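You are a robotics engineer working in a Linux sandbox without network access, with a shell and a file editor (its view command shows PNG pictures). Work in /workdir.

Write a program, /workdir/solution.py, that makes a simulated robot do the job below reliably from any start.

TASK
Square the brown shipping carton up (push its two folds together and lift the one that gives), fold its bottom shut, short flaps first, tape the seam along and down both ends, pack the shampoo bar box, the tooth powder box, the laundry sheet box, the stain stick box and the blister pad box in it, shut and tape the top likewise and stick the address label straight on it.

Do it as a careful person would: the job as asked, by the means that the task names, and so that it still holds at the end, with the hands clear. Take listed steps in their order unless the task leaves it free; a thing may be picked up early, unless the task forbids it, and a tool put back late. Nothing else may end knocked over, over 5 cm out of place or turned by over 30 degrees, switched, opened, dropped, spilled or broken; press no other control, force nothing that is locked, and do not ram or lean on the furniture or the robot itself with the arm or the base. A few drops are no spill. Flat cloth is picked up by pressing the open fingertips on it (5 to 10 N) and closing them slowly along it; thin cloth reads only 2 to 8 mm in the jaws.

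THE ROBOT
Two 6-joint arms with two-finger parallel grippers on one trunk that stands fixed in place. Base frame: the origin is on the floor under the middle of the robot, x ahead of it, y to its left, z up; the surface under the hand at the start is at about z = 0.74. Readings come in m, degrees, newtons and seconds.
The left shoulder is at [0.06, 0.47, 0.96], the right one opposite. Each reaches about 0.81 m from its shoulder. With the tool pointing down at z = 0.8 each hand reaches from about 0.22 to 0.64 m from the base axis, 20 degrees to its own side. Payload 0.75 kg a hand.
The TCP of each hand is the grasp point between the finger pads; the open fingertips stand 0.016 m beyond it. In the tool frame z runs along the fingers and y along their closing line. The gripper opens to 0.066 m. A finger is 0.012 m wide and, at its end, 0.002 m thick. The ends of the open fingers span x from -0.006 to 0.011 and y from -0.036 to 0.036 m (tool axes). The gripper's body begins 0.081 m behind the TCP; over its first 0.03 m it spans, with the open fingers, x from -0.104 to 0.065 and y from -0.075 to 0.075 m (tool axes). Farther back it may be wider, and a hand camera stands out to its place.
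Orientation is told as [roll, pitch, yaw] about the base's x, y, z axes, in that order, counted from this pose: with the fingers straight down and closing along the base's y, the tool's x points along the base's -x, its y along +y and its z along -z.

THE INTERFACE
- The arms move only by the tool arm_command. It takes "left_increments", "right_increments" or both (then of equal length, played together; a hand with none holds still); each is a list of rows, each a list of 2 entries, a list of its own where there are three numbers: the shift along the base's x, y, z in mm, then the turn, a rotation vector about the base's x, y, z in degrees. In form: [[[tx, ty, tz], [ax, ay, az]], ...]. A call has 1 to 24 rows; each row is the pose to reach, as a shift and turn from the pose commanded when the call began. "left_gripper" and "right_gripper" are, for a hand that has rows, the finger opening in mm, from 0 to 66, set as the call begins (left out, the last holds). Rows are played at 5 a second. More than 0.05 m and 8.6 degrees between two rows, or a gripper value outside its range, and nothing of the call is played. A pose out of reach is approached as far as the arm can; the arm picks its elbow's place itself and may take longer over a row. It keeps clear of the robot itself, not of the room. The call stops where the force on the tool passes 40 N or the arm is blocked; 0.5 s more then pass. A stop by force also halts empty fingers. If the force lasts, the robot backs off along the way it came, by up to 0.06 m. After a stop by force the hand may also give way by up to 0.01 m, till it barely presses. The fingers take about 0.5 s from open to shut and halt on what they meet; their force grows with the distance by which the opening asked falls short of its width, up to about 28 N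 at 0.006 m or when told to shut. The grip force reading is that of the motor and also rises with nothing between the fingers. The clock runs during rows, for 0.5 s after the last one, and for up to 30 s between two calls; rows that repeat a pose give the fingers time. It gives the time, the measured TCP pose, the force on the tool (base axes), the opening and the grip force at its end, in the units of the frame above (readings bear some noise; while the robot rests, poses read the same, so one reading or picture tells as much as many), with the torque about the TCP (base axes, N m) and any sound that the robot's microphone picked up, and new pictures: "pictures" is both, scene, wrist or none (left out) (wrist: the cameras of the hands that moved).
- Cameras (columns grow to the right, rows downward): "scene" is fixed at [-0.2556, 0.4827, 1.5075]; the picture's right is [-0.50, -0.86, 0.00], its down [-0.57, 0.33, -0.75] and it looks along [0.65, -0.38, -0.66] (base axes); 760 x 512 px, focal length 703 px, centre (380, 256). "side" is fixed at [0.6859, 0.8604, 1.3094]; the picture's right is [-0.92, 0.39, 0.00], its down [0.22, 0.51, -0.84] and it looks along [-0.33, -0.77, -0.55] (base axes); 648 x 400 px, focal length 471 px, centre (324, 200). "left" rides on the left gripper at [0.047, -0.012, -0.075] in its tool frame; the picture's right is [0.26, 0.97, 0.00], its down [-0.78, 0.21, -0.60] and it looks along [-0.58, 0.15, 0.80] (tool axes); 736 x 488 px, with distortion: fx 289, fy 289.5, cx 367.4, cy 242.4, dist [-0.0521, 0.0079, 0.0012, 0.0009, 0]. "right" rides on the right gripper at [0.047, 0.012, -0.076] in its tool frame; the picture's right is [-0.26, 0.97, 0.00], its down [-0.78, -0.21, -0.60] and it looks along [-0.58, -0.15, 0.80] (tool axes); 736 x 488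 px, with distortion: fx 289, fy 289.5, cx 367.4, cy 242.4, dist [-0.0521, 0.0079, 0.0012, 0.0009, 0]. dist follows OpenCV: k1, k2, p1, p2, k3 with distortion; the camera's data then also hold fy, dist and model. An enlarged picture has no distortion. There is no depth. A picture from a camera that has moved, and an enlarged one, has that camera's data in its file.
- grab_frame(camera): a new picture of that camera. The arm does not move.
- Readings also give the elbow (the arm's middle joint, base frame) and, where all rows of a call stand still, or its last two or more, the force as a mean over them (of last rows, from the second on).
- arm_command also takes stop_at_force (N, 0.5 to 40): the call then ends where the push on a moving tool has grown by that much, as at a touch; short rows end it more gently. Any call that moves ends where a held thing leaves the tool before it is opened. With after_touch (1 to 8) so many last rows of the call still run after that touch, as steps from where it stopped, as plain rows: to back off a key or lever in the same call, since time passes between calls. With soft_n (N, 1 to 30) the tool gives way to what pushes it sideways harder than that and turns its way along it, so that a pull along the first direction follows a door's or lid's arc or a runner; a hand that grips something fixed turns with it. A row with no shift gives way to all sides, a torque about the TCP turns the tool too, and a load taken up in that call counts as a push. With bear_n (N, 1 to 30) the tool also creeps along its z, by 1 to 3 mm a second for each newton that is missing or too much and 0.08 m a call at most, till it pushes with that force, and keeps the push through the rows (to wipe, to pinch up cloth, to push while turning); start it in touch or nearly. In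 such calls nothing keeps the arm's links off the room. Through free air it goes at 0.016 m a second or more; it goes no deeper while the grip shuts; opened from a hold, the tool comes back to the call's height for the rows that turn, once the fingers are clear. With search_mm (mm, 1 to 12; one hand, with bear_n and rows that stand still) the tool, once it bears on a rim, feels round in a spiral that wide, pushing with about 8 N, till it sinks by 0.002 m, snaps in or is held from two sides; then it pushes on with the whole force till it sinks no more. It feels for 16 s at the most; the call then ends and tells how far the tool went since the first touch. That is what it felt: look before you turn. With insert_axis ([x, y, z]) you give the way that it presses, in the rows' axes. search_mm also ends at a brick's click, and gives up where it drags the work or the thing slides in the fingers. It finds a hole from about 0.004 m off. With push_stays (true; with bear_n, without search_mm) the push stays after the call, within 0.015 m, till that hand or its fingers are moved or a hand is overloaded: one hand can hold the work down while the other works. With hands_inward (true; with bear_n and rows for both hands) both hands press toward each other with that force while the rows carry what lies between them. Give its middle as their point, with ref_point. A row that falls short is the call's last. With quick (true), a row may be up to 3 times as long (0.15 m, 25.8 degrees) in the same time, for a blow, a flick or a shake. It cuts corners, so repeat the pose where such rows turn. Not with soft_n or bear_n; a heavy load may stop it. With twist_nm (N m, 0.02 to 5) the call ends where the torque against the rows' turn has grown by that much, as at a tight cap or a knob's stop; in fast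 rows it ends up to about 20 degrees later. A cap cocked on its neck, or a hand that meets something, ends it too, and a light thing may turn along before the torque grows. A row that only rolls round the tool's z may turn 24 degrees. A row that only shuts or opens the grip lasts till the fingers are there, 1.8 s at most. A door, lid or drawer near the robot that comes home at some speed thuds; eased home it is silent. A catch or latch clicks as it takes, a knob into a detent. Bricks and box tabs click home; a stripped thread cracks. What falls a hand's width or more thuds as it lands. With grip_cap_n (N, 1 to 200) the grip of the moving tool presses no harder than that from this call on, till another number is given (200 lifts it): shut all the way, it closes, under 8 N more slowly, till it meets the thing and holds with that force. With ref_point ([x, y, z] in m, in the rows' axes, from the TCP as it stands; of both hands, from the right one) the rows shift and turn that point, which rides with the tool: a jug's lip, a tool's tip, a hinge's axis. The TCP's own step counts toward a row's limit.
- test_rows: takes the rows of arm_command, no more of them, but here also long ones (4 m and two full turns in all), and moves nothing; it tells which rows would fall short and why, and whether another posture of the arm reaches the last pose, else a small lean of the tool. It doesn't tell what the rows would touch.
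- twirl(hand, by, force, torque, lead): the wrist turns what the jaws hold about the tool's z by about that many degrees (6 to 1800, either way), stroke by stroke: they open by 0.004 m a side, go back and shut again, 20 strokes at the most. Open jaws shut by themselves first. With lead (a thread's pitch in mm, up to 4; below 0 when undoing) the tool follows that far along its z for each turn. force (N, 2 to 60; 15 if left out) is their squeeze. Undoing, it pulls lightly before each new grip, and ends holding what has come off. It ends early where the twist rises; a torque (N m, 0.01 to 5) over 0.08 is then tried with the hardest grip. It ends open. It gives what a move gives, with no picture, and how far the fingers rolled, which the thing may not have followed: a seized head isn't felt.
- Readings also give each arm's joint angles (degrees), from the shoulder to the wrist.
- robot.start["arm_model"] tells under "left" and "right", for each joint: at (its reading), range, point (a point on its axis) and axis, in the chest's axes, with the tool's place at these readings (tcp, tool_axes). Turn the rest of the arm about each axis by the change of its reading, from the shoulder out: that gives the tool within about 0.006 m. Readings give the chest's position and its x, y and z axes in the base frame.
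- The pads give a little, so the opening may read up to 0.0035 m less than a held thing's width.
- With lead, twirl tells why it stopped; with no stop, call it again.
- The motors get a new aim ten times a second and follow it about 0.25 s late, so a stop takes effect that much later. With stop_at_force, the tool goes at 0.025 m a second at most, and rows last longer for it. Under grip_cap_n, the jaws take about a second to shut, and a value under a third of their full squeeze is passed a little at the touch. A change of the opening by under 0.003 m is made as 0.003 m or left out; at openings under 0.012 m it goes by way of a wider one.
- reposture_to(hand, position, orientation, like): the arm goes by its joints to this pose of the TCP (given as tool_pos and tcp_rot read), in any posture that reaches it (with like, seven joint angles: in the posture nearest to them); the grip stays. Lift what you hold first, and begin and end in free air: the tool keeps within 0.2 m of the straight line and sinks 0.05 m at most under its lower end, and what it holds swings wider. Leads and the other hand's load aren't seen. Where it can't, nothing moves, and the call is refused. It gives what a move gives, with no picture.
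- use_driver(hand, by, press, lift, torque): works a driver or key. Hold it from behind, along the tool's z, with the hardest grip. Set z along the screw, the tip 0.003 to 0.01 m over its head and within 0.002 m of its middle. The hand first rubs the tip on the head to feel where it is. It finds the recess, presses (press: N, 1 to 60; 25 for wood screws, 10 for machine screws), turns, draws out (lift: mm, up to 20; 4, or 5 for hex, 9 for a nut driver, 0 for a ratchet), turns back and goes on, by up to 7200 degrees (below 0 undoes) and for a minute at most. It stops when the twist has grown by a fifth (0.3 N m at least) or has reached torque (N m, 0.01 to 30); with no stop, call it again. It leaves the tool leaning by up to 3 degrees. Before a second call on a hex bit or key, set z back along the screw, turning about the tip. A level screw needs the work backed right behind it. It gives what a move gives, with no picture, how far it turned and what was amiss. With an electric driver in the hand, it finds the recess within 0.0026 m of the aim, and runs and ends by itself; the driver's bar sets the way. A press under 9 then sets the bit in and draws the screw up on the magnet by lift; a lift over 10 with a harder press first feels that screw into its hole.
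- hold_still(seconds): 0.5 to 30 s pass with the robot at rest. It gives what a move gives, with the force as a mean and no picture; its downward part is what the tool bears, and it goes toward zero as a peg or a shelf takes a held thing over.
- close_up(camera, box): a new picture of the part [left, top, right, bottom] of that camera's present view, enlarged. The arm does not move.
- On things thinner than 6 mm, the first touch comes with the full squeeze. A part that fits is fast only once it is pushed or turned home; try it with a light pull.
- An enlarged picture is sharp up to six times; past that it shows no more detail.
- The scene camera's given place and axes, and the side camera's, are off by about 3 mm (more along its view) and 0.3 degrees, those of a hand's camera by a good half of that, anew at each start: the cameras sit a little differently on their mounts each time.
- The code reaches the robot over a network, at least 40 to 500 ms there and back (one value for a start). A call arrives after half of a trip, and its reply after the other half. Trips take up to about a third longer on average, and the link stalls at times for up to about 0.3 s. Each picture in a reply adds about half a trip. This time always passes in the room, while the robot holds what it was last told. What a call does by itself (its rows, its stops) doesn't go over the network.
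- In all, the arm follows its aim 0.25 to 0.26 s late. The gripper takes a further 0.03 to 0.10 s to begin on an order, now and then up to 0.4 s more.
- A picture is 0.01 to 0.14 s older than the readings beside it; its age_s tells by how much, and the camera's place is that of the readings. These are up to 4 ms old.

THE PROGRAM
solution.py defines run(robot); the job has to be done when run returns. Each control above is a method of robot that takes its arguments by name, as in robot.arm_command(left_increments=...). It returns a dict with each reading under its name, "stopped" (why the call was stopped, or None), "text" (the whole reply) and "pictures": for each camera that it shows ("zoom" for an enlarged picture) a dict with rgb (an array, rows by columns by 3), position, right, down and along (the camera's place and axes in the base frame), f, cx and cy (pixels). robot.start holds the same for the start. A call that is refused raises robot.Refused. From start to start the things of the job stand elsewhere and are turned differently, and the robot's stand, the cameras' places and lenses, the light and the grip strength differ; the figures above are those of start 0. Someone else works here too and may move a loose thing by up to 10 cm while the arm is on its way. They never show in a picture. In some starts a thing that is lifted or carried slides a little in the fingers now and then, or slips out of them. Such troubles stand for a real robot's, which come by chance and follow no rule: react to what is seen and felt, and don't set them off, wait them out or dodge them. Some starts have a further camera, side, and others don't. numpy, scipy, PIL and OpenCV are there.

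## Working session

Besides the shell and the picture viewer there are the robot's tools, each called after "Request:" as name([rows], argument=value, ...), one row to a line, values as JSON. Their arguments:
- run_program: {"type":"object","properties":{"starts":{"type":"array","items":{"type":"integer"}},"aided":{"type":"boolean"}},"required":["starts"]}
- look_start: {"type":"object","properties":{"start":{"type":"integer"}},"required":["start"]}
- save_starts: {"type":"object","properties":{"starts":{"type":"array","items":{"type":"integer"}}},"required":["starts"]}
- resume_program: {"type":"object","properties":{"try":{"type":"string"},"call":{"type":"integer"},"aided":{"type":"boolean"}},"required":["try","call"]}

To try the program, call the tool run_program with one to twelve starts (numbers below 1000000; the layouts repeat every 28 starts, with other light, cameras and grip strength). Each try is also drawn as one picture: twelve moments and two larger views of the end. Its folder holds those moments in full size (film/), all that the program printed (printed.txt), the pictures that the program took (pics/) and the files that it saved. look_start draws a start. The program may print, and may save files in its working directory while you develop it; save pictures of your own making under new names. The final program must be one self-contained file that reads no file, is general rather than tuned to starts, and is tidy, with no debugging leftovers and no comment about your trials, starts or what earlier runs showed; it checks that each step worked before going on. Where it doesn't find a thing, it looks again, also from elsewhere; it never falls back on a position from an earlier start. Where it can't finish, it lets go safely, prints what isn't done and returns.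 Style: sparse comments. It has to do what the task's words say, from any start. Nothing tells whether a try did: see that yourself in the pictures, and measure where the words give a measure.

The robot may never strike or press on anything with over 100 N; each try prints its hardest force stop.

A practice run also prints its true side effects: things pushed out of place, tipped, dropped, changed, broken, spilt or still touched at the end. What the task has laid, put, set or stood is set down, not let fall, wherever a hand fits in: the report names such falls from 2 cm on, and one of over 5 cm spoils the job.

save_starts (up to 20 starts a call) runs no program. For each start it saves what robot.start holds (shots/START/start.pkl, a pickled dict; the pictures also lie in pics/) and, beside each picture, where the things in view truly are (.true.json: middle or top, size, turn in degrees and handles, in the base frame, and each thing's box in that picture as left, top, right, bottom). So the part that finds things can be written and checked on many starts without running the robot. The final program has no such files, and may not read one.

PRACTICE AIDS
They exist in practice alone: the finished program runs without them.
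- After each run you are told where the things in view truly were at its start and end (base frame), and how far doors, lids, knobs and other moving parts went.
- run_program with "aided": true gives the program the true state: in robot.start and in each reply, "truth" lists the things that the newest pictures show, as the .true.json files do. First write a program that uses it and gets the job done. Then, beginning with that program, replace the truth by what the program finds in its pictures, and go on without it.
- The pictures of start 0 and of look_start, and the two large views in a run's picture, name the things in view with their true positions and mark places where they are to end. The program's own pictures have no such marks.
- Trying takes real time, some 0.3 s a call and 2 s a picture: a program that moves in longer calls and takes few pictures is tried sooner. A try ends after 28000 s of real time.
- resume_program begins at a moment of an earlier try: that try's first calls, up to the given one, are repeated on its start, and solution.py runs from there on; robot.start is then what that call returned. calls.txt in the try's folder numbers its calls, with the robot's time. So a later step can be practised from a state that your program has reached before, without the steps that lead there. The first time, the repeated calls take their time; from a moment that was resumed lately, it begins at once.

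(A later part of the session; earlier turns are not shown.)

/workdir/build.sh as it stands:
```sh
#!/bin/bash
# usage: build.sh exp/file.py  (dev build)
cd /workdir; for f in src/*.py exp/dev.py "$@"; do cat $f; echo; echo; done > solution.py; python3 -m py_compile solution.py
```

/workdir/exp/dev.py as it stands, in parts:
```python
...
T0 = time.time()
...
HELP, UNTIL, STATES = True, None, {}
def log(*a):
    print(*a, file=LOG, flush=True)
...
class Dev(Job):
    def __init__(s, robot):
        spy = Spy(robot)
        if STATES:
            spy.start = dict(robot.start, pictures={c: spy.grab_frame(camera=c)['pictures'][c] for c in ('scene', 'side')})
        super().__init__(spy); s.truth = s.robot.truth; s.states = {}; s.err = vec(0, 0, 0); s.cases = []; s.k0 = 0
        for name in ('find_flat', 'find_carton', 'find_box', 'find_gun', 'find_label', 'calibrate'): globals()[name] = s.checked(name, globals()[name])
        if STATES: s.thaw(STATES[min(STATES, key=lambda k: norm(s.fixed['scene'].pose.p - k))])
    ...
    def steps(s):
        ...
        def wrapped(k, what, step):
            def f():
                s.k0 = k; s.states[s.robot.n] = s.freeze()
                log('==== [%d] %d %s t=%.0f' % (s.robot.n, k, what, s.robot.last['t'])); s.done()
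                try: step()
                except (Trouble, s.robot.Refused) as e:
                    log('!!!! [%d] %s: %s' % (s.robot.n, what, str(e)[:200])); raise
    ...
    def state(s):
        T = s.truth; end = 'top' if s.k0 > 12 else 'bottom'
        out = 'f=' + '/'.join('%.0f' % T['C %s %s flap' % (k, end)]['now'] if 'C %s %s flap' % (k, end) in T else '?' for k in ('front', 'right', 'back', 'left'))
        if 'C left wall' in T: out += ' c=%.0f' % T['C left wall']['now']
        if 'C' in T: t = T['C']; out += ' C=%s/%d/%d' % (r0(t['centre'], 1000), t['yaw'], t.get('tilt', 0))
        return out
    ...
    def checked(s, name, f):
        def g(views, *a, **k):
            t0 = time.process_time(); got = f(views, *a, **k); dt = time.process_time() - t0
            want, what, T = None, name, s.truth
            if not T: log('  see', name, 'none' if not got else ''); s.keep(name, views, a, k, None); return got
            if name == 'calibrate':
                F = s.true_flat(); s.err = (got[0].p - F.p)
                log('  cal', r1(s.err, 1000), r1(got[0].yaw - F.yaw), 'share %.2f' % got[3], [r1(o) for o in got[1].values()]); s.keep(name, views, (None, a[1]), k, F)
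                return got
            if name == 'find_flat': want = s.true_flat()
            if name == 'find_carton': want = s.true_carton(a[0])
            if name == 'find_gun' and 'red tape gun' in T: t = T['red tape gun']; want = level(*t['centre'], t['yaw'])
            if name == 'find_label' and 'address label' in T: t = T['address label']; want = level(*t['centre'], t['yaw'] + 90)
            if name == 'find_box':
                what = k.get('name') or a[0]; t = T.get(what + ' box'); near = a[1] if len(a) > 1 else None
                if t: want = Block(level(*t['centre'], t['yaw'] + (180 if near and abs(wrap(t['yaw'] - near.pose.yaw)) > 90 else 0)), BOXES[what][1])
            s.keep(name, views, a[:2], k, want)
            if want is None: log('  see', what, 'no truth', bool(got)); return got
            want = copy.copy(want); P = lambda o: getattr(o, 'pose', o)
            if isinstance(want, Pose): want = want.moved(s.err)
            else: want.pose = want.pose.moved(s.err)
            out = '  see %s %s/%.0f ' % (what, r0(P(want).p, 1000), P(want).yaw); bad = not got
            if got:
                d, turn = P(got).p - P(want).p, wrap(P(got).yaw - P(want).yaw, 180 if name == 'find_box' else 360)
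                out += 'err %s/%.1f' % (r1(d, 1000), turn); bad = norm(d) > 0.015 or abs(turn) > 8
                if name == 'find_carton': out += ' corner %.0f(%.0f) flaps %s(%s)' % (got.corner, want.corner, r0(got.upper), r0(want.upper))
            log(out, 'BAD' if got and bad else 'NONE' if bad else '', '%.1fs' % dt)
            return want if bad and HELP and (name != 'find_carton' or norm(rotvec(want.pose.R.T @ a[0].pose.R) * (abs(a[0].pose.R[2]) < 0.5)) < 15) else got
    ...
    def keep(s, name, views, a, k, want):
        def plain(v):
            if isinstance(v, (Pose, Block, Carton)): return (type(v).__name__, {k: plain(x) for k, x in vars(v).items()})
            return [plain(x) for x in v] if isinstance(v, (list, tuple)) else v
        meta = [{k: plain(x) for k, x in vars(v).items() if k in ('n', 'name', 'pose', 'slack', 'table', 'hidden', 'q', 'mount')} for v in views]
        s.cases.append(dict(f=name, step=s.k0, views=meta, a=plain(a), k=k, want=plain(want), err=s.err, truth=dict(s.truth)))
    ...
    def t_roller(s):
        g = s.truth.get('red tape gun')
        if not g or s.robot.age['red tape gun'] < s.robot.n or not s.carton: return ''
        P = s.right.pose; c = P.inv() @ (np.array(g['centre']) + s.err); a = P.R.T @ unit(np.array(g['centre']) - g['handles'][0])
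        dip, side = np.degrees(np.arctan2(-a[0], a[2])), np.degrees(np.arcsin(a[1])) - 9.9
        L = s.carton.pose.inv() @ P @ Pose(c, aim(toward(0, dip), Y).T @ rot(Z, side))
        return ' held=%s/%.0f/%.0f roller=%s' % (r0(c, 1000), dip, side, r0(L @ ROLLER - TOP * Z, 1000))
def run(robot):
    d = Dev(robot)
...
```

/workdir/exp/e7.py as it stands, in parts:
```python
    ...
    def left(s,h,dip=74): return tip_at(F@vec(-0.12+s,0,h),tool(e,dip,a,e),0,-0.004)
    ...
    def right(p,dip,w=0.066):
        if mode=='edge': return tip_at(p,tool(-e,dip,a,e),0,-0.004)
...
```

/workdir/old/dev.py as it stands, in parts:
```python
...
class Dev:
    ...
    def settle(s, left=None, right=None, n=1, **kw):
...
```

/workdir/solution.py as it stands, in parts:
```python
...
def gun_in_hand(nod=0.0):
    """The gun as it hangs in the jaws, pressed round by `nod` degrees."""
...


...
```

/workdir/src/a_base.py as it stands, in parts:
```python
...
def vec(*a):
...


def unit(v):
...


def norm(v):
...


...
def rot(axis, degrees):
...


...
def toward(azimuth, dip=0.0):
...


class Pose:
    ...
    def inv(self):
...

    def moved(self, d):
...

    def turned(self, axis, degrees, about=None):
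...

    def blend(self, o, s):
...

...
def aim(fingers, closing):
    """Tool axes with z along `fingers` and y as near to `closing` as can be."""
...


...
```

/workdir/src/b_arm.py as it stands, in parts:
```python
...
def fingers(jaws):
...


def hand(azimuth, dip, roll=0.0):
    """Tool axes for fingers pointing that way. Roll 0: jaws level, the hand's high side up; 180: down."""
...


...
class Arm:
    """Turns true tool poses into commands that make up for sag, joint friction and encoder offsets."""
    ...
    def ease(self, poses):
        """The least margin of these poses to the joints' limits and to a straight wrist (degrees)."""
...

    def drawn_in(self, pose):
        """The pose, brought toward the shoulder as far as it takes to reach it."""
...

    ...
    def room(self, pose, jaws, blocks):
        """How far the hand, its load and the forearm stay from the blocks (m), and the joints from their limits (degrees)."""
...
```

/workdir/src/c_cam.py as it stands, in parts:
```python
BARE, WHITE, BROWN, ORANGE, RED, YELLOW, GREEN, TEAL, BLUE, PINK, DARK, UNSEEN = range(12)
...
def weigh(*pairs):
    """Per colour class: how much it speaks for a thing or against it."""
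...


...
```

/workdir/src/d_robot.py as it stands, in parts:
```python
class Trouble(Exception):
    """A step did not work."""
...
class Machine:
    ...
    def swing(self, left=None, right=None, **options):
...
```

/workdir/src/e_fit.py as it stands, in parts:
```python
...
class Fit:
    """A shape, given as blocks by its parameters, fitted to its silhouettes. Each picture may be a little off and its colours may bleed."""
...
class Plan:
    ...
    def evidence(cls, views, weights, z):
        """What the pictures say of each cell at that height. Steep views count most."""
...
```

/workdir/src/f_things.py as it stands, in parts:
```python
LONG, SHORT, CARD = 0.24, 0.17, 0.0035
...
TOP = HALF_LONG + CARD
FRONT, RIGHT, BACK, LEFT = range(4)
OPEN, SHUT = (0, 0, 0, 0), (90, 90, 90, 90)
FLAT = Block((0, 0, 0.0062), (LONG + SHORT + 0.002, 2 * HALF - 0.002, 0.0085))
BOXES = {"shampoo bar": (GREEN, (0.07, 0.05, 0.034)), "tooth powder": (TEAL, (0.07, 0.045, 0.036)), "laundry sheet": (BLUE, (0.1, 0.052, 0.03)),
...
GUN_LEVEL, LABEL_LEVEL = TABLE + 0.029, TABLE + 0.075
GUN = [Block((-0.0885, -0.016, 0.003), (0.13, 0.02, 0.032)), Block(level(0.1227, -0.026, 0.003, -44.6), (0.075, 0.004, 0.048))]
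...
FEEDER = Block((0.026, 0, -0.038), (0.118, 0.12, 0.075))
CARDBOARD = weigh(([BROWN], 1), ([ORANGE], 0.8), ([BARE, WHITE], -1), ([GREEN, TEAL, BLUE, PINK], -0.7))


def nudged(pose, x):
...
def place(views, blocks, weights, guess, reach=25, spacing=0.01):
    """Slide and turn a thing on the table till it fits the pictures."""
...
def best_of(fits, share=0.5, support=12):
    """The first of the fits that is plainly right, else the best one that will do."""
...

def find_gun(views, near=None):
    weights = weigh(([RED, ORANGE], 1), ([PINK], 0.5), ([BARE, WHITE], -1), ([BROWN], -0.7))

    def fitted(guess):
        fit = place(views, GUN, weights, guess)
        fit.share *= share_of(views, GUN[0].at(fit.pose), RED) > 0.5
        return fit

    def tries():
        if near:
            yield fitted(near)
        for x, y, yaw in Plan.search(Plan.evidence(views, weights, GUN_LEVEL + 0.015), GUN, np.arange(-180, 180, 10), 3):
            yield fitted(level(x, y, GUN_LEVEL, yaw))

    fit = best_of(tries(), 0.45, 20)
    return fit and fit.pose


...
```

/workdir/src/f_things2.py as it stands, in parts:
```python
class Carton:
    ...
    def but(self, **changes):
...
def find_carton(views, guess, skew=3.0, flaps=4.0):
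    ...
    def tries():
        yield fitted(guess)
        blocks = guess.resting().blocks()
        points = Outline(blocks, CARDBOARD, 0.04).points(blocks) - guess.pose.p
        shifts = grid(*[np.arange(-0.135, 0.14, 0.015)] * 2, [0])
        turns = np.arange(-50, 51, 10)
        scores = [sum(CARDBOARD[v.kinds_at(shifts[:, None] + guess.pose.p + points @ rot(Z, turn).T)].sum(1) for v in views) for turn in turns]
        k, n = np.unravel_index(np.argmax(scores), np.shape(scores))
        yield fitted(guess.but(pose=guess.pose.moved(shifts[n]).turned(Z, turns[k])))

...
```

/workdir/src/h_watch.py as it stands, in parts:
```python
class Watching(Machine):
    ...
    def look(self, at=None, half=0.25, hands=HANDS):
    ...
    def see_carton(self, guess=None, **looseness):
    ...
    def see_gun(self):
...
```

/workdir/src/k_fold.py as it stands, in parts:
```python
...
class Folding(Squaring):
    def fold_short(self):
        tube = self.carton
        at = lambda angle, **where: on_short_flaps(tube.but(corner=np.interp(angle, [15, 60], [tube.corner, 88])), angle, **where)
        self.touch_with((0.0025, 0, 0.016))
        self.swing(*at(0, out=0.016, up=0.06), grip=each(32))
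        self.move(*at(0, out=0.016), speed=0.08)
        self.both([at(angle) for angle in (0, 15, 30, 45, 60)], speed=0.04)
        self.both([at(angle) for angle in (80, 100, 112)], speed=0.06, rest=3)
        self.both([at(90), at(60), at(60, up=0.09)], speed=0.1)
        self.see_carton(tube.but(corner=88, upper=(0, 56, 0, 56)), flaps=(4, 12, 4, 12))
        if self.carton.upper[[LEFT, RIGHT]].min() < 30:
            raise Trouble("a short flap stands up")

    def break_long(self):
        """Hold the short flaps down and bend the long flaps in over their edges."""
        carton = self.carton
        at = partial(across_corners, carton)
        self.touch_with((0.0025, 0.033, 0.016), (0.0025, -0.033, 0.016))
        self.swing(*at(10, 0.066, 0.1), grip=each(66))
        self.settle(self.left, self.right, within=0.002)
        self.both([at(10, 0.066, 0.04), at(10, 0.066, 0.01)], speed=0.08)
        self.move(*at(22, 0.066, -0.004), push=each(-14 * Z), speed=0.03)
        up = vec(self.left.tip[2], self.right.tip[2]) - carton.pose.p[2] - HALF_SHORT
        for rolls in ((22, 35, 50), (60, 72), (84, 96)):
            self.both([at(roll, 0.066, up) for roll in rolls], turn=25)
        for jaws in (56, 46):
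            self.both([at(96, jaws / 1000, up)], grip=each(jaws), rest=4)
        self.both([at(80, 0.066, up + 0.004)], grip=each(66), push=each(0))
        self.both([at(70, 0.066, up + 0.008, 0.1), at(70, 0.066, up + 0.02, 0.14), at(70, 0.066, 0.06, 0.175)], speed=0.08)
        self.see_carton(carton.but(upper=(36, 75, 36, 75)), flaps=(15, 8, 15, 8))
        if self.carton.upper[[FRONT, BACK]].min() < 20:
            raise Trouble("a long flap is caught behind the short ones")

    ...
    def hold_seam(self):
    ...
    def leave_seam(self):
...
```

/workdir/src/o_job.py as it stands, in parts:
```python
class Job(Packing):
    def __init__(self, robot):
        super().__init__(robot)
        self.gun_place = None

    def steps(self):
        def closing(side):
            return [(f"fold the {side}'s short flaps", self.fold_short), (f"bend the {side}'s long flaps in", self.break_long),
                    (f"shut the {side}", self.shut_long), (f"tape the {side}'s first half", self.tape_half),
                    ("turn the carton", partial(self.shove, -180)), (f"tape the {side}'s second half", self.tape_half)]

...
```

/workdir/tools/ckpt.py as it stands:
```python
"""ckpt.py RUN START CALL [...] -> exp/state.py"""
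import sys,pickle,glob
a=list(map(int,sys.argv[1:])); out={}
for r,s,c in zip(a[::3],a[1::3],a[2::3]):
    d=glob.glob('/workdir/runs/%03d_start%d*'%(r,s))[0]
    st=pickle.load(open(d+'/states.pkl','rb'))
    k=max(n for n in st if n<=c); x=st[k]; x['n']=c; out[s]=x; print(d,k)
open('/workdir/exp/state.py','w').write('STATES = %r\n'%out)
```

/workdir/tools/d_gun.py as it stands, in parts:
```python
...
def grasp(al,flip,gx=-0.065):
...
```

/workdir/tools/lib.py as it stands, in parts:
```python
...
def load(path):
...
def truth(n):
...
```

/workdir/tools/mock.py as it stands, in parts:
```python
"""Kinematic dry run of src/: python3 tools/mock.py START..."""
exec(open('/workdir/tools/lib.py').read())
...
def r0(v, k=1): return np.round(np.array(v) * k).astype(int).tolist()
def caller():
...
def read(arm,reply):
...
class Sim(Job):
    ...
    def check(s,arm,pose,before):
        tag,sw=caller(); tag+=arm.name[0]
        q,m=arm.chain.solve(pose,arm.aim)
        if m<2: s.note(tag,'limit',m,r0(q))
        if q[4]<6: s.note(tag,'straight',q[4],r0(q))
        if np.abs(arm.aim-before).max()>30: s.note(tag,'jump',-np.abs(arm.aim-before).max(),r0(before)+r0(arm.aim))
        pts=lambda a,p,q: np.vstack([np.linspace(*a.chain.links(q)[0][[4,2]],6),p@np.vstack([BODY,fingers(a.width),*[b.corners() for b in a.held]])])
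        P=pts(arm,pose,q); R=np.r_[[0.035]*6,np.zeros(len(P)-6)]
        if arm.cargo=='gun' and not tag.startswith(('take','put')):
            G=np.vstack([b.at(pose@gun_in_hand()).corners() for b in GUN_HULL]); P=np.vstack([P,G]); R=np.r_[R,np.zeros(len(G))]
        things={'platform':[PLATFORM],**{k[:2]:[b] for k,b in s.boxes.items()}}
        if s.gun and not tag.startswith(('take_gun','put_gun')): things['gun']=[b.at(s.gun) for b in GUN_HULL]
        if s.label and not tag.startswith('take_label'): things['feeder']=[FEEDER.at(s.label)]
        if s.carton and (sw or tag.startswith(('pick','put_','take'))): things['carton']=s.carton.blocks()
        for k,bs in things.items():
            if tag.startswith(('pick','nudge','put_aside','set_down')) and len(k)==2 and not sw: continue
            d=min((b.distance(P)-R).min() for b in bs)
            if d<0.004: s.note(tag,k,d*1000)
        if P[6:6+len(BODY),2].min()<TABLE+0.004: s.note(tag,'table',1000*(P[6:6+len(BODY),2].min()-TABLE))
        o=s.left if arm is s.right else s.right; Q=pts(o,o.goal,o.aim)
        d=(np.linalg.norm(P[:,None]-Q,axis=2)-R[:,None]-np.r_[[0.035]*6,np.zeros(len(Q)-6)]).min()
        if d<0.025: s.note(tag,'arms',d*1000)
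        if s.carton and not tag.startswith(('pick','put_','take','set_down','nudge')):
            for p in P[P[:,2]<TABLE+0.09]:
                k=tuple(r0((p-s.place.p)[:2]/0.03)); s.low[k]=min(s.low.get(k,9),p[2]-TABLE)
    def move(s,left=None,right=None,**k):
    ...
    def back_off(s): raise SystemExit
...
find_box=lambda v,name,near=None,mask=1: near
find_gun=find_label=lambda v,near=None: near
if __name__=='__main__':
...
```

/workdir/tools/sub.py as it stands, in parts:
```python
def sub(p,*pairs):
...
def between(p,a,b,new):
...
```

```bash
cd /workdir; cp -r src old/src_061; cat tools/sub.py; cat > src/l_tape.py <<'E'
ROLLER = vec(0.1415, -0.0505, 0)
PINCH = vec(-0.05, -0.019, -0.002)
NOSE = vec(0.15, -0.05, -0.029)
TIPS = vec(0, 0, 0.014)


def gun_at(roller, azimuth, pitch):
    """The gun upright, its roller at that place, drawn toward the azimuth with its handle raised by the pitch."""
    way = toward(azimuth)
    side = np.cross(Z, way)
    R = rot(side, 90 - pitch) @ np.column_stack([-Z, -way, side])
    return Pose(roller - R @ ROLLER, R)


def gun_grasp(dip, pinch=PINCH):
    R = aim(toward(0, dip), Y)
    return Pose(pinch - R @ TIPS, R)


# Lifted, the gun turns about the fingertips till its tail meets the palm.
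HANGING = gun_grasp(40).inv()


def find_held_gun(views, tool, guess):
    """The gun's pose in the hand."""
    def held(x):
        return guess.turned(Y, x[0], TIPS) @ Pose(x[1:4] / 1000).turned(Z, x[4], PINCH).turned(X, x[5], PINCH)

    def fitted(swing):
        start = vec(swing, 0, 0, 0, 0, 0)
        fit = Fit(views, lambda x: [b.at(tool @ held(start + x)) for b in GUN], vec(12, 8, 3, 4, 5, 3), GUN_COLOURS, 25, 0.01)
        fit.held = held(start + fit.x)
        return fit

    fit = best_of(map(fitted, (0, 15, -15, 35, 55)), 0.45, 20)
    return fit and fit.held


class Taping(Folding):
    def gun_lift(self, gun):
        """The hand's way from the handle up. The gun tips on its nose and turns in the jaws till it lies as it is held."""
        pinch, hang = self.grip.inv() @ TIPS, np.degrees(np.arctan2(-self.grip.R[0, 0], self.grip.R[2, 0]))
        tipped = lambda s, dip: gun.turned(gun.R[:, 1], np.clip(73 - hang, 25, 65) * s, gun @ NOSE) @ gun_grasp(dip + s * (hang - dip), pinch)
        paths = [[tipped(s, dip) for s in np.linspace(0, 1, 7)] for dip in range(68, 93, 4)]
        return next((path for path in paths if self.right.ease(path) > 8), paths[-1]) + [(gun @ gun_grasp(55)).moved(0.28 * Z)]

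    def take_gun(self):
        arm, self.grip = self.right, HANGING
        self.see_gun()
        gun, (grasp, *lift, high) = self.gun, self.gun_lift(self.gun)
        arm.point = vec(0, 0, 0)
        self.swing(right=grasp.moved(0.08 * Z), grip={"right": 60})
        self.move(right=grasp.moved(0.045 * Z))
        self.settle(arm)
        self.move(right=grasp, speed=0.05)
        self.move(grip={"right": 0}, rest=3)
        if not 0.012 < arm.width < 0.03:
            raise Trouble("the jaws missed the gun's handle")
        self.gun_place, self.gun = self.gun_place or gun, None
        arm.load, arm.point, arm.cargo = [(-1.8 * Z, vec(0, 0, 0))], self.grip @ ROLLER, "gun"
        self.move(right=lift, speed=0.08)
        arm.load = [(-3.4 * Z, self.grip @ vec(0.02, 0, 0))]
        self.move(right=high, speed=0.1)

    def see_grip(self):
        """Look how the gun sits in the jaws."""
        arm = self.right
        self.move(right=arm.goal, rest=1)
        self.grip = find_held_gun(self.look(arm.pose @ self.grip.p, 0.2, ["right"]), arm.pose, self.grip) or self.grip

    def carry_gun(self, pose):
        """Turn the gun about its middle on the way, so that it sweeps little room."""
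        middle = Pose(self.grip.p)
        start, end = self.right.goal @ middle, pose @ middle
        self.move(right=[start.blend(end, s).moved(0.04 * np.sin(np.pi * s) * Z) @ middle.inv() for s in np.linspace(0, 1, 13)[1:]])

    def put_gun(self):
        arm = self.right
        self.carry_gun(self.gun_lift(self.gun_place)[-1])
        self.see_grip()
        grasp, *lift, _ = self.gun_lift(self.gun_place.turned(Z, 2.5, self.gun_place @ PINCH))
        self.move(right=lift[-1].moved(0.012 * Z), speed=0.1)
        self.settle(arm, within=0.002)
        arm.load = [(-1.8 * Z, vec(0, 0, 0))]
        self.move(right=lift[::-1], speed=0.06)
        arm.load = []
        self.move(right=grasp.moved(0.001 * Z), speed=0.04)
        self.move(grip={"right": 60}, rest=2)
        self.gun, arm.cargo = self.gun_place, None
        self.move(right=grasp.moved(0.08 * Z))

    def unwind(self, spots):
        """Take the roller to one spot after the other till tape is heard to come off the roll."""
        before = self.rips
        for pose in spots:
            self.move(right=pose, speed=0.04)
            if self.rips > before:
                return True
        return False

    def draw_tape(self, taped):
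        """Lay a strip from the middle of the seam to its right end and down the wall. Tape lies there already as far as `taped`."""
        arm, carton = self.right, self.carton
        way, side, top = carton.pose.R[:, 0], carton.pose.R[:, 1], carton.pose @ (TOP * Z)
        pressed = lambda nod: self.grip @ Pose((0, 0, 0)).turned(Z, nod, PINCH)

        def at(along, across, up, pitch=30, nod=5.0):
            return gun_at(top + along * way + across * side + up * Z, carton.yaw, pitch) @ pressed(nod).inv()

        feeder = [FEEDER.at(self.label)]
        steep = next((pitch for pitch in range(14, 24, 2) if arm.room(at(0.14, 0, -0.065, pitch, -2), 0.02, feeder)[0] > 0.008), 24)
        wall = lambda out, across, up: at(LONG / 2 + out, across, up, steep, -2)
        self.carry_gun(at(0.08, 0, 0.1))
        self.see_grip()
        self.move(right=[at(0.02, 0, 0.08), at(-0.01, 0, 0.04)])
        self.settle(arm, within=0.002)
        arm.point, before, silent = pressed(5) @ ROLLER, self.rips, 0
        self.move(right=at(-0.01, 0, 0.012), speed=0.04, push={"right": -5 * Z})
        for u in np.arange(-0.01, 0.115, 0.02):
            if u < taped or u < 0 and self.rips > before:
                self.move(right=at(u, 0, 0.012), speed=0.04)
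            else:
                silent += not self.unwind([at(u, 0, 0.012), at(u + 0.003, 0, 0.008), at(u - 0.005, 0.012, 0.008), at(u, -0.012, 0.006)])
        self.move(right=at(0.112, 0, 0.04), push={"right": 0}, speed=0.06)
        self.move(right=[at(0.16, 0, 0.035), wall(0.04, 0, -0.012), wall(0.018, 0, -0.012)], speed=0.07)
        arm.point, before = pressed(-2) @ ROLLER, self.rips
        self.move(push={"right": -6.5 * way})
        if self.rips == before:
            silent += not self.unwind([wall(0.016, 0, h) for h in (-0.012, -0.006, 0, 0.006)] + [wall(0.012, 0, -0.012), wall(0.012, 0, -0.024)])
        first = (arm.goal @ arm.point - top)[2]
        for h in (first - 0.02, first - 0.04):
            silent += not self.unwind([wall(0.016, 0, h), wall(0.014, 0, h - 0.007), wall(0.012, 0.008, h + 0.01), wall(0.012, -0.008, h)])
        self.move(right=arm.goal.moved(0.02 * way), push={"right": 0}, speed=0.04)
        self.move(right=at(0.19, 0, 0.06, 40, -2), speed=0.08)
        return silent

    def tape_half(self, taped):
        if not self.left.push.any():
            self.hold_seam()
        self.take_gun()
        self.draw_tape(taped)
        self.leave_seam()
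        self.put_gun()
        if self.see_carton(flaps=(8, 2, 8, 2)).upper.min() < 75:
            raise Trouble("the tape doesn't hold the flaps down")
E
python3 - <<'E'
exec(open('/workdir/tools/sub.py').read())
sub('src/f_things.py','''def find_gun(views, near=None):
    weights = weigh(([RED, ORANGE], 1), ([PINK], 0.5), ([BARE, WHITE], -1), ([BROWN], -0.7))

    def fitted(guess):
        fit = place(views, GUN, weights, guess)''','''def find_gun(views, near=None):
    def fitted(guess):
        fit = place(views, GUN, GUN_COLOURS, guess)''',
'Plan.evidence(views, weights, GUN_LEVEL + 0.015)','Plan.evidence(views, GUN_COLOURS, GUN_LEVEL + 0.015)',
'''([GREEN, TEAL, BLUE, PINK], -0.7))
''','''([GREEN, TEAL, BLUE, PINK], -0.7))
GUN_COLOURS = weigh(([RED, ORANGE], 1), ([PINK], 0.5), ([BARE, WHITE], -1), ([BROWN], -0.7))
''')
sub('src/f_things2.py','''        yield fitted(guess)
        blocks''','''        yield fitted(guess)
        if guess.pose.R[2, 2] > 0.9:
            yield from (fitted(guess.but(upper=upper)) for upper in STAGES if np.abs(guess.upper - upper).max() > 15)
        blocks''')
sub('src/f_things.py','''OPEN, SHUT = (0, 0, 0, 0), (90, 90, 90, 90)
''','''STAGES = OPEN, SHORT_IN, LONG_IN, SPRUNG, SHUT = (0, 0, 0, 0), (0, 56, 0, 56), (30, 80, 30, 80), (52, 87, 52, 87), (90, 90, 90, 90)
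''')
sub('src/k_fold.py','upper=(0, 56, 0, 56)','upper=SHORT_IN','upper=(36, 75, 36, 75)','upper=LONG_IN')
sub('src/o_job.py','''(f"tape the {side}'s first half", self.tape_half)''','''(f"tape the {side}'s first half", partial(self.tape_half, -1))''',
'''(f"tape the {side}'s second half", self.tape_half)''','''(f"tape the {side}'s second half", partial(self.tape_half, 0.02))''',
'self.gun_place = None','self.gun_place, self.grip = None, HANGING')
sub('tools/mock.py','pose@gun_in_hand()','pose@s.grip','find_gun=find_label=','find_held_gun=lambda v,tool,g: g\nfind_gun=find_label=')
sub('exp/dev.py',"'find_label', 'calibrate')","'find_label', 'calibrate', 'find_held_gun')",
"            if name == 'find_flat': want","""            if name == 'find_held_gun':
                want = s.true_held(); s.keep(name, views, a, k, want)
                tell = lambda H: '%s/%.0f/%.0f' % (r0(H.p, 1000), np.degrees(np.arctan2(-H.R[0, 0], H.R[2, 0])), np.degrees(np.arcsin(H.R[1, 0])))
                e = got and want and a[0].R @ (got @ ROLLER - want @ ROLLER)
                log('  see held', got and tell(got), 'true', want and tell(want), 'roller err', got and want and r0(e, 1000), '%.1fs' % dt)
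                return want if HELP and want and (not got or norm(e) > 0.015) else got
            if name == 'find_flat': want""",
"""        P = s.right.pose; c = P.inv() @ (np.array(g['centre']) + s.err); a = P.R.T @ unit(np.array(g['centre']) - g['handles'][0])
        dip, side = np.degrees(np.arctan2(-a[0], a[2])), np.degrees(np.arcsin(a[1])) - 9.9
        L = s.carton.pose.inv() @ P @ Pose(c, aim(toward(0, dip), Y).T @ rot(Z, side))
        return ' held=%s/%.0f/%.0f roller=%s' % (r0(c, 1000), dip, side, r0(L @ ROLLER - TOP * Z, 1000))
""","""        H = s.true_held(); L = s.carton.pose.inv() @ s.right.pose @ H
        return ' held=%s/%.0f/%.0f roller=%s' % (r0(H.p, 1000), np.degrees(np.arctan2(-H.R[0, 0], H.R[2, 0])), np.degrees(np.arcsin(H.R[1, 0])), r0(L @ ROLLER - TOP * Z, 1000))
    def true_held(s):
        g = s.truth.get('red tape gun')
        if not g or s.robot.age['red tape gun'] < s.robot.n - 4: return None
        P = s.right.pose; c = P.inv() @ (np.array(g['centre']) + s.err); a = P.R.T @ unit(np.array(g['centre']) - g['handles'][0])
        dip, side = np.degrees(np.arctan2(-a[0], a[2])), np.degrees(np.arcsin(a[1])) - 9.9
        return Pose(c, aim(toward(0, dip), Y).T @ rot(Z, side))
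""",
"log('==== [%d] %d %s t=%.0f' % (s.robot.n, k, what, s.robot.last['t']))","log('==== [%d] %d %s t=%.0f rt=%.0f' % (s.robot.n, k, what, s.robot.last['t'], time.time() - T0))")
open('tools/ckpt.py','w').write('''"""ckpt.py RUN START CALL [...] -> exp/state.py"""
import sys,pickle,glob
a=list(map(int,sys.argv[1:])); out={}
for r,s,c in zip(a[::3],a[1::3],a[2::3]):
    d=glob.glob('/workdir/runs/%03d_start%d*'%(r,s))[0]
    st=pickle.load(open(d+'/states.pkl','rb'))
    k=max(n for n in st if n<=c); x=st[k]; x['n']=c; out[tuple(x['cam'][1])]=x; print(d,k)
open('/workdir/exp/state.py','w').write('STATES = %r\\n'%out)
''')
E
cat tools/mockall.sh; timeout 500 tools/mockall.sh 2>&1 | grep -oE '^== [0-9]+|(take_gun|put_gun|draw_tape|see_grip)[^;]*|Gave.*|Error.*' | tr '\n' ';' | sed 's/;==/\n==/g' | grep ';'
```

```text
def sub(p,*pairs):
    p='/workdir/'+p; s=open(p).read()
    for a,b in zip(pairs[::2],pairs[1::2]):
        assert s.count(a)==1,(p,s.count(a),a)
        s=s.replace(a,b)
    open(p,'w').write(s)
def between(p,a,b,new):
    p='/workdir/'+p; s=open(p).read(); i=s.index(a); j=s.index(b,i) if b else len(s)
    open(p,'w').write(s[:i]+new+s[j:])
#!/bin/bash
cd /workdir; export OMP_NUM_THREADS=1 OPENBLAS_NUM_THREADS=1
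(python tools/mock.py $(seq 0 2 27) > /tmp/a.txt 2>&1 &  python tools/mock.py $(seq 1 2 27) > /tmp/b.txt 2>&1; wait); cat /tmp/a.txt /tmp/b.txt | sed -e 's/| calls.*//' -e 's/roll_over:[0-9]*r gun 4;\?//g' | grep -v '^ *$' | cut -c1-${1:-500}
== 0;draw_tape:33r limit -3;put_gun:2r limit -0
== 2;draw_tape:33r limit -3;put_gun:2r limit 1
== 4;draw_tape:33r limit -3;put_gun:2r limit -1
== 6;draw_tape:33r limit -3;put_gun:2r limit -0
== 8;draw_tape:33r limit -3;put_gun:2r limit 1
== 10;draw_tape:33r limit 1
== 12;draw_tape:12r limit 1;see_grip:3r limit 1;draw_tape:24r limit 1;draw_tape:33r limit -6;put_gun:2r limit -4
== 14;draw_tape:33r limit -3;put_gun:2r limit 0
== 16;draw_tape:33r limit -3;put_gun:2r limit 1
== 18;draw_tape:33r limit -3;put_gun:2r limit -0
== 20;draw_tape:33r limit -3;put_gun:2r limit 0
== 22;draw_tape:33r limit -3;put_gun:2r limit -1
== 24;draw_tape:33r limit -3;put_gun:2r limit -0
== 26;draw_tape:33r limit -1
== 1;draw_tape:33r limit -3;put_gun:2r limit -0
== 3;draw_tape:33r limit -3;put_gun:2r limit -0
== 5;draw_tape:33r limit -3;put_gun:2r limit -0
== 7;draw_tape:33r limit -3;put_gun:2r limit 0
== 9;draw_tape:12r limit 2;see_grip:3r limit 2;draw_tape:24r limit 2;draw_tape:33r limit -5;put_gun:2r limit -3
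== 11;draw_tape:12r limit 1;see_grip:3r limit 1;draw_tape:24r limit 1;draw_tape:33r limit -6;put_gun:2r limit -3
== 13;draw_tape:33r limit -3;put_gun:2r limit -2
== 15;draw_tape:33r limit 0
== 17;draw_tape:33r limit -3;put_gun:2r limit 0
== 19;take_gun:5r limit -0;take_gun:6r limit -7;take_gun:7r limit -7;take_gun:8r limit -7;take_gun:9r limit -7;take_gun:14r limit -5;draw_tape:12r limit -14;see_grip:3r limit -5;draw_tape:14r limit -7;draw_tape:15r limit -4;draw_tape:17r limit -3;draw_tape:20r limit -0;draw_tape:22r limit 1
== 21;draw_tape:33r limit -3;put_gun:2r limit -0
== 23;draw_tape:33r limit -3;put_gun:2r limit 1
== 25;draw_tape:33r limit -3;put_gun:2r limit 0
== 27;draw_tape:33r limit 0;
```

```bash
cd /workdir; V=1 python tools/mock.py 12 19 | grep -oE '^== [0-9]+|(take_gun|put_gun|draw_tape|see_grip)[^;]*' | cut -c1-100; python3 - <<'E'
exec(open('/workdir/tools/lib.py').read())
print(Arm('right',start(0)).chain.range)
E
```

```text
== 12
draw_tape:12r limit 1 [12, 30, 48, 66, 125, 20]
see_grip:3r limit 1 [12, 30, 48, 66, 125, 20]
draw_tape:24r limit 1 [4, 26, 67, 55, 125, -1]
draw_tape:33r limit -6 [3, 27, 56, 59, 132, 10]
put_gun:2r limit -4 [3, 25, 54, 54, 130, 9]
== 19
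take_gun:5r limit -0 [27, 70, 11, 0, 101, 14]
take_gun:6r limit -7 [27, 73, 11, 0, 98, 14]
take_gun:7r limit -7 [27, 73, 11, 0, 98, 14]
take_gun:8r limit -7 [27, 77, 11, 0, 94, 14]
take_gun:9r limit -7 [27, 77, 11, 0, 94, 14]
take_gun:14r limit -5 [27, 75, 11, 0, 93, 14]
draw_tape:12r limit -14 [15, 44, 11, 46, 124, 24]
see_grip:3r limit -5 [11, 51, 11, 78, 131, 39]
draw_tape:14r limit -7 [16, 53, 11, 76, 126, 38]
draw_tape:15r limit -4 [20, 57, 11, 72, 122, 35]
draw_tape:17r limit -3 [20, 58, 11, 72, 121, 34]
draw_tape:20r limit -0 [20, 59, 11, 71, 121, 32]
draw_tape:22r limit 1 [19, 55, 19, 68, 120, 27]
draw_tape:23r limit -2 [8, 42, 39, 64, 128, 15]
draw_tape:24r limit -5 [3, 41, 43, 61, 131, 10]
draw_tape:26r limit 2 [-1, 45, 64, 64, 124, -23]
draw_tape:33r limit -14 [3, 51, 11, 78, 140, 37]
put_gun:2r limit -12 [4, 49, 11, 70, 138, 32]
put_gun:5r limit -2 [27, 67, 11, -3, 85, 11]
put_gun:6r limit -2 [27, 67, 11, -3, 85, 11]
put_gun:8r limit -5 [27, 75, 11, 0, 93, 11]
put_gun:10r limit -7 [27, 77, 11, 0, 94, 11]
put_gun:11r limit -7 [27, 77, 11, 0, 94, 11]
put_gun:13r limit -9 [27, 70, 11, 0, 101, 11]
[[-175.  175.]
 [-104.   70.]
 [   2.  178.]
 [-175.  175.]
 [-105.  126.]
 [-175.  175.]]
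```

```bash
cd /workdir; python3 - <<'E'
exec(open('/workdir/tools/sub.py').read())
sub('src/l_tape.py','PINCH = vec(-0.05, -0.019, -0.002)','PINCH = vec(-0.072, -0.019, -0.002)',
'NOSE = vec(0.15, -0.05, -0.029)','NOSE = vec(0.153, -0.05, -0.029)',
'''# Lifted, the gun turns about the fingertips till its tail meets the palm.
HANGING = gun_grasp(40).inv()''','''# Lifted, the gun turns about the fingertips till it hangs nearly in line with the fingers.
HANGING = gun_grasp(6).inv()''',
'(0, 15, -15, 35, 55)','(0, -15, 15, -30, 30)',
'vec(0.02, 0, 0))]\n        self.move(right=high, speed=0.1)','vec(0.02, 0, 0))]\n        self.move(right=high, speed=0.1)',
'at(0.19, 0, 0.06, 40, -2)','at(0.19, 0, 0.05, 30, -2)',
'''        grasp, *lift, _ = self.gun_lift(self.gun_place.turned(Z, 2.5, self.gun_place @ PINCH))
        self.move(right=lift[-1].moved(0.012 * Z), speed=0.1)
        self.settle(arm, within=0.002)
        arm.load = [(-1.8 * Z, vec(0, 0, 0))]
        self.move(right=lift[::-1], speed=0.06)
''','''        grasp, *lift, _ = self.gun_lift(self.gun_place)
        self.move(right=lift[-1].moved(0.015 * Z), speed=0.1)
        self.settle(arm, within=0.002)
        arm.load = [(-1.8 * Z, vec(0, 0, 0))]
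        self.move(right=lift[-1].moved(-0.001 * Z), speed=0.03)
        self.move(right=[pose.moved(-0.001 * Z) for pose in lift[::-1]], speed=0.08)
''')
between('src/l_tape.py','        tipped = lambda s, dip','    def take_gun','''
        def tipped(s, dip, drag):
            lying = gun.moved(-drag * min(2 * s, 1) * gun.R[:, 0])
            return lying.turned(gun.R[:, 1], 66 * s, lying @ NOSE) @ gun_grasp(dip + s * (hang - dip), pinch)

        paths = [[tipped(s, dip, drag) for s in np.linspace(0, 1, 9)] for drag in (0, 0.04, 0.08, 0.12) for dip in (68, 76, 84, 92, 60, 52)]
        path = max(paths, key=lambda path: min(self.right.ease(path), 8))
        return path + [self.right.drawn_in(path[-1].moved(0.08 * Z - 0.03 * gun.R[:, 0]))]

''')
sub('tools/mock.py',"if arm.cargo=='gun' and not tag.startswith(('take','put')):","if arm.cargo=='gun' and not tag.startswith('take') and not (tag.startswith('put') and not carry):",
"tag,sw=caller(); tag+=arm.name[0]","tag,sw=caller(); tag+=arm.name[0]; carry=sys._getframe(4).f_code.co_name=='carry_gun' or sys._getframe(5).f_code.co_name=='carry_gun'; sw|=carry; tag+='c'*carry")
E
export OMP_NUM_THREADS=1; V=1 python tools/mock.py 12 19 0 13 | grep -oE '^== [0-9]+|(take_gun|put_gun|draw_tape|see_grip)[^;]*|Error.*' | cut -c1-100
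```

```text
== 12
== 19
draw_tape:12rc limit 1 [20, 36, 23, 20, 105, 18]
put_gun:5r limit 1 [28, 53, 22, -5, 88, 15]
put_gun:8r limit 2 [28, 52, 25, -5, 86, 15]
== 0
== 13
```

```bash
cd /workdir; cat > exp/once.py <<'E'
def attempt(s, step):
    for _ in range(3 if s.k0 < 3 or 12 < s.k0 < 18 else 1):
        try: step(); return None
        except (Trouble, s.robot.Refused) as e:
            why = str(e)[:60]; s.look(hands=()); s.back_off()
    return why
Dev.attempt = attempt
E
cat > tools/ev.sh <<'E'
#!/bin/bash
# ev.sh RUN [STARTS]: the steps, troubles and bad sightings
cd /workdir; r=$1; shift; for d in $(if [ $# = 0 ]; then ls -d runs/$(printf %03d $r)_start*; else for s in $@; do echo runs/$(printf %03d $r)_start$s; done; fi); do echo "--- $d"; 
awk '/^====/{step=$2" "$3" "$(NF-1)" "$NF; steps=steps" "$3; next} /^!!!!|BAD|NONE|Error|^  File|^end|^  cal|^NOTE/{print "   ("step")", $0} END{print "   steps:" steps}' $d/log.txt | sed -e 's/(the readings are.*//' -e 's/; the commanded.*//' -e 's/, / /g' | cut -c1-${W:-170}; done
E
chmod +x tools/ev.sh; ./build.sh exp/once.py
```

```text
(no output)
```

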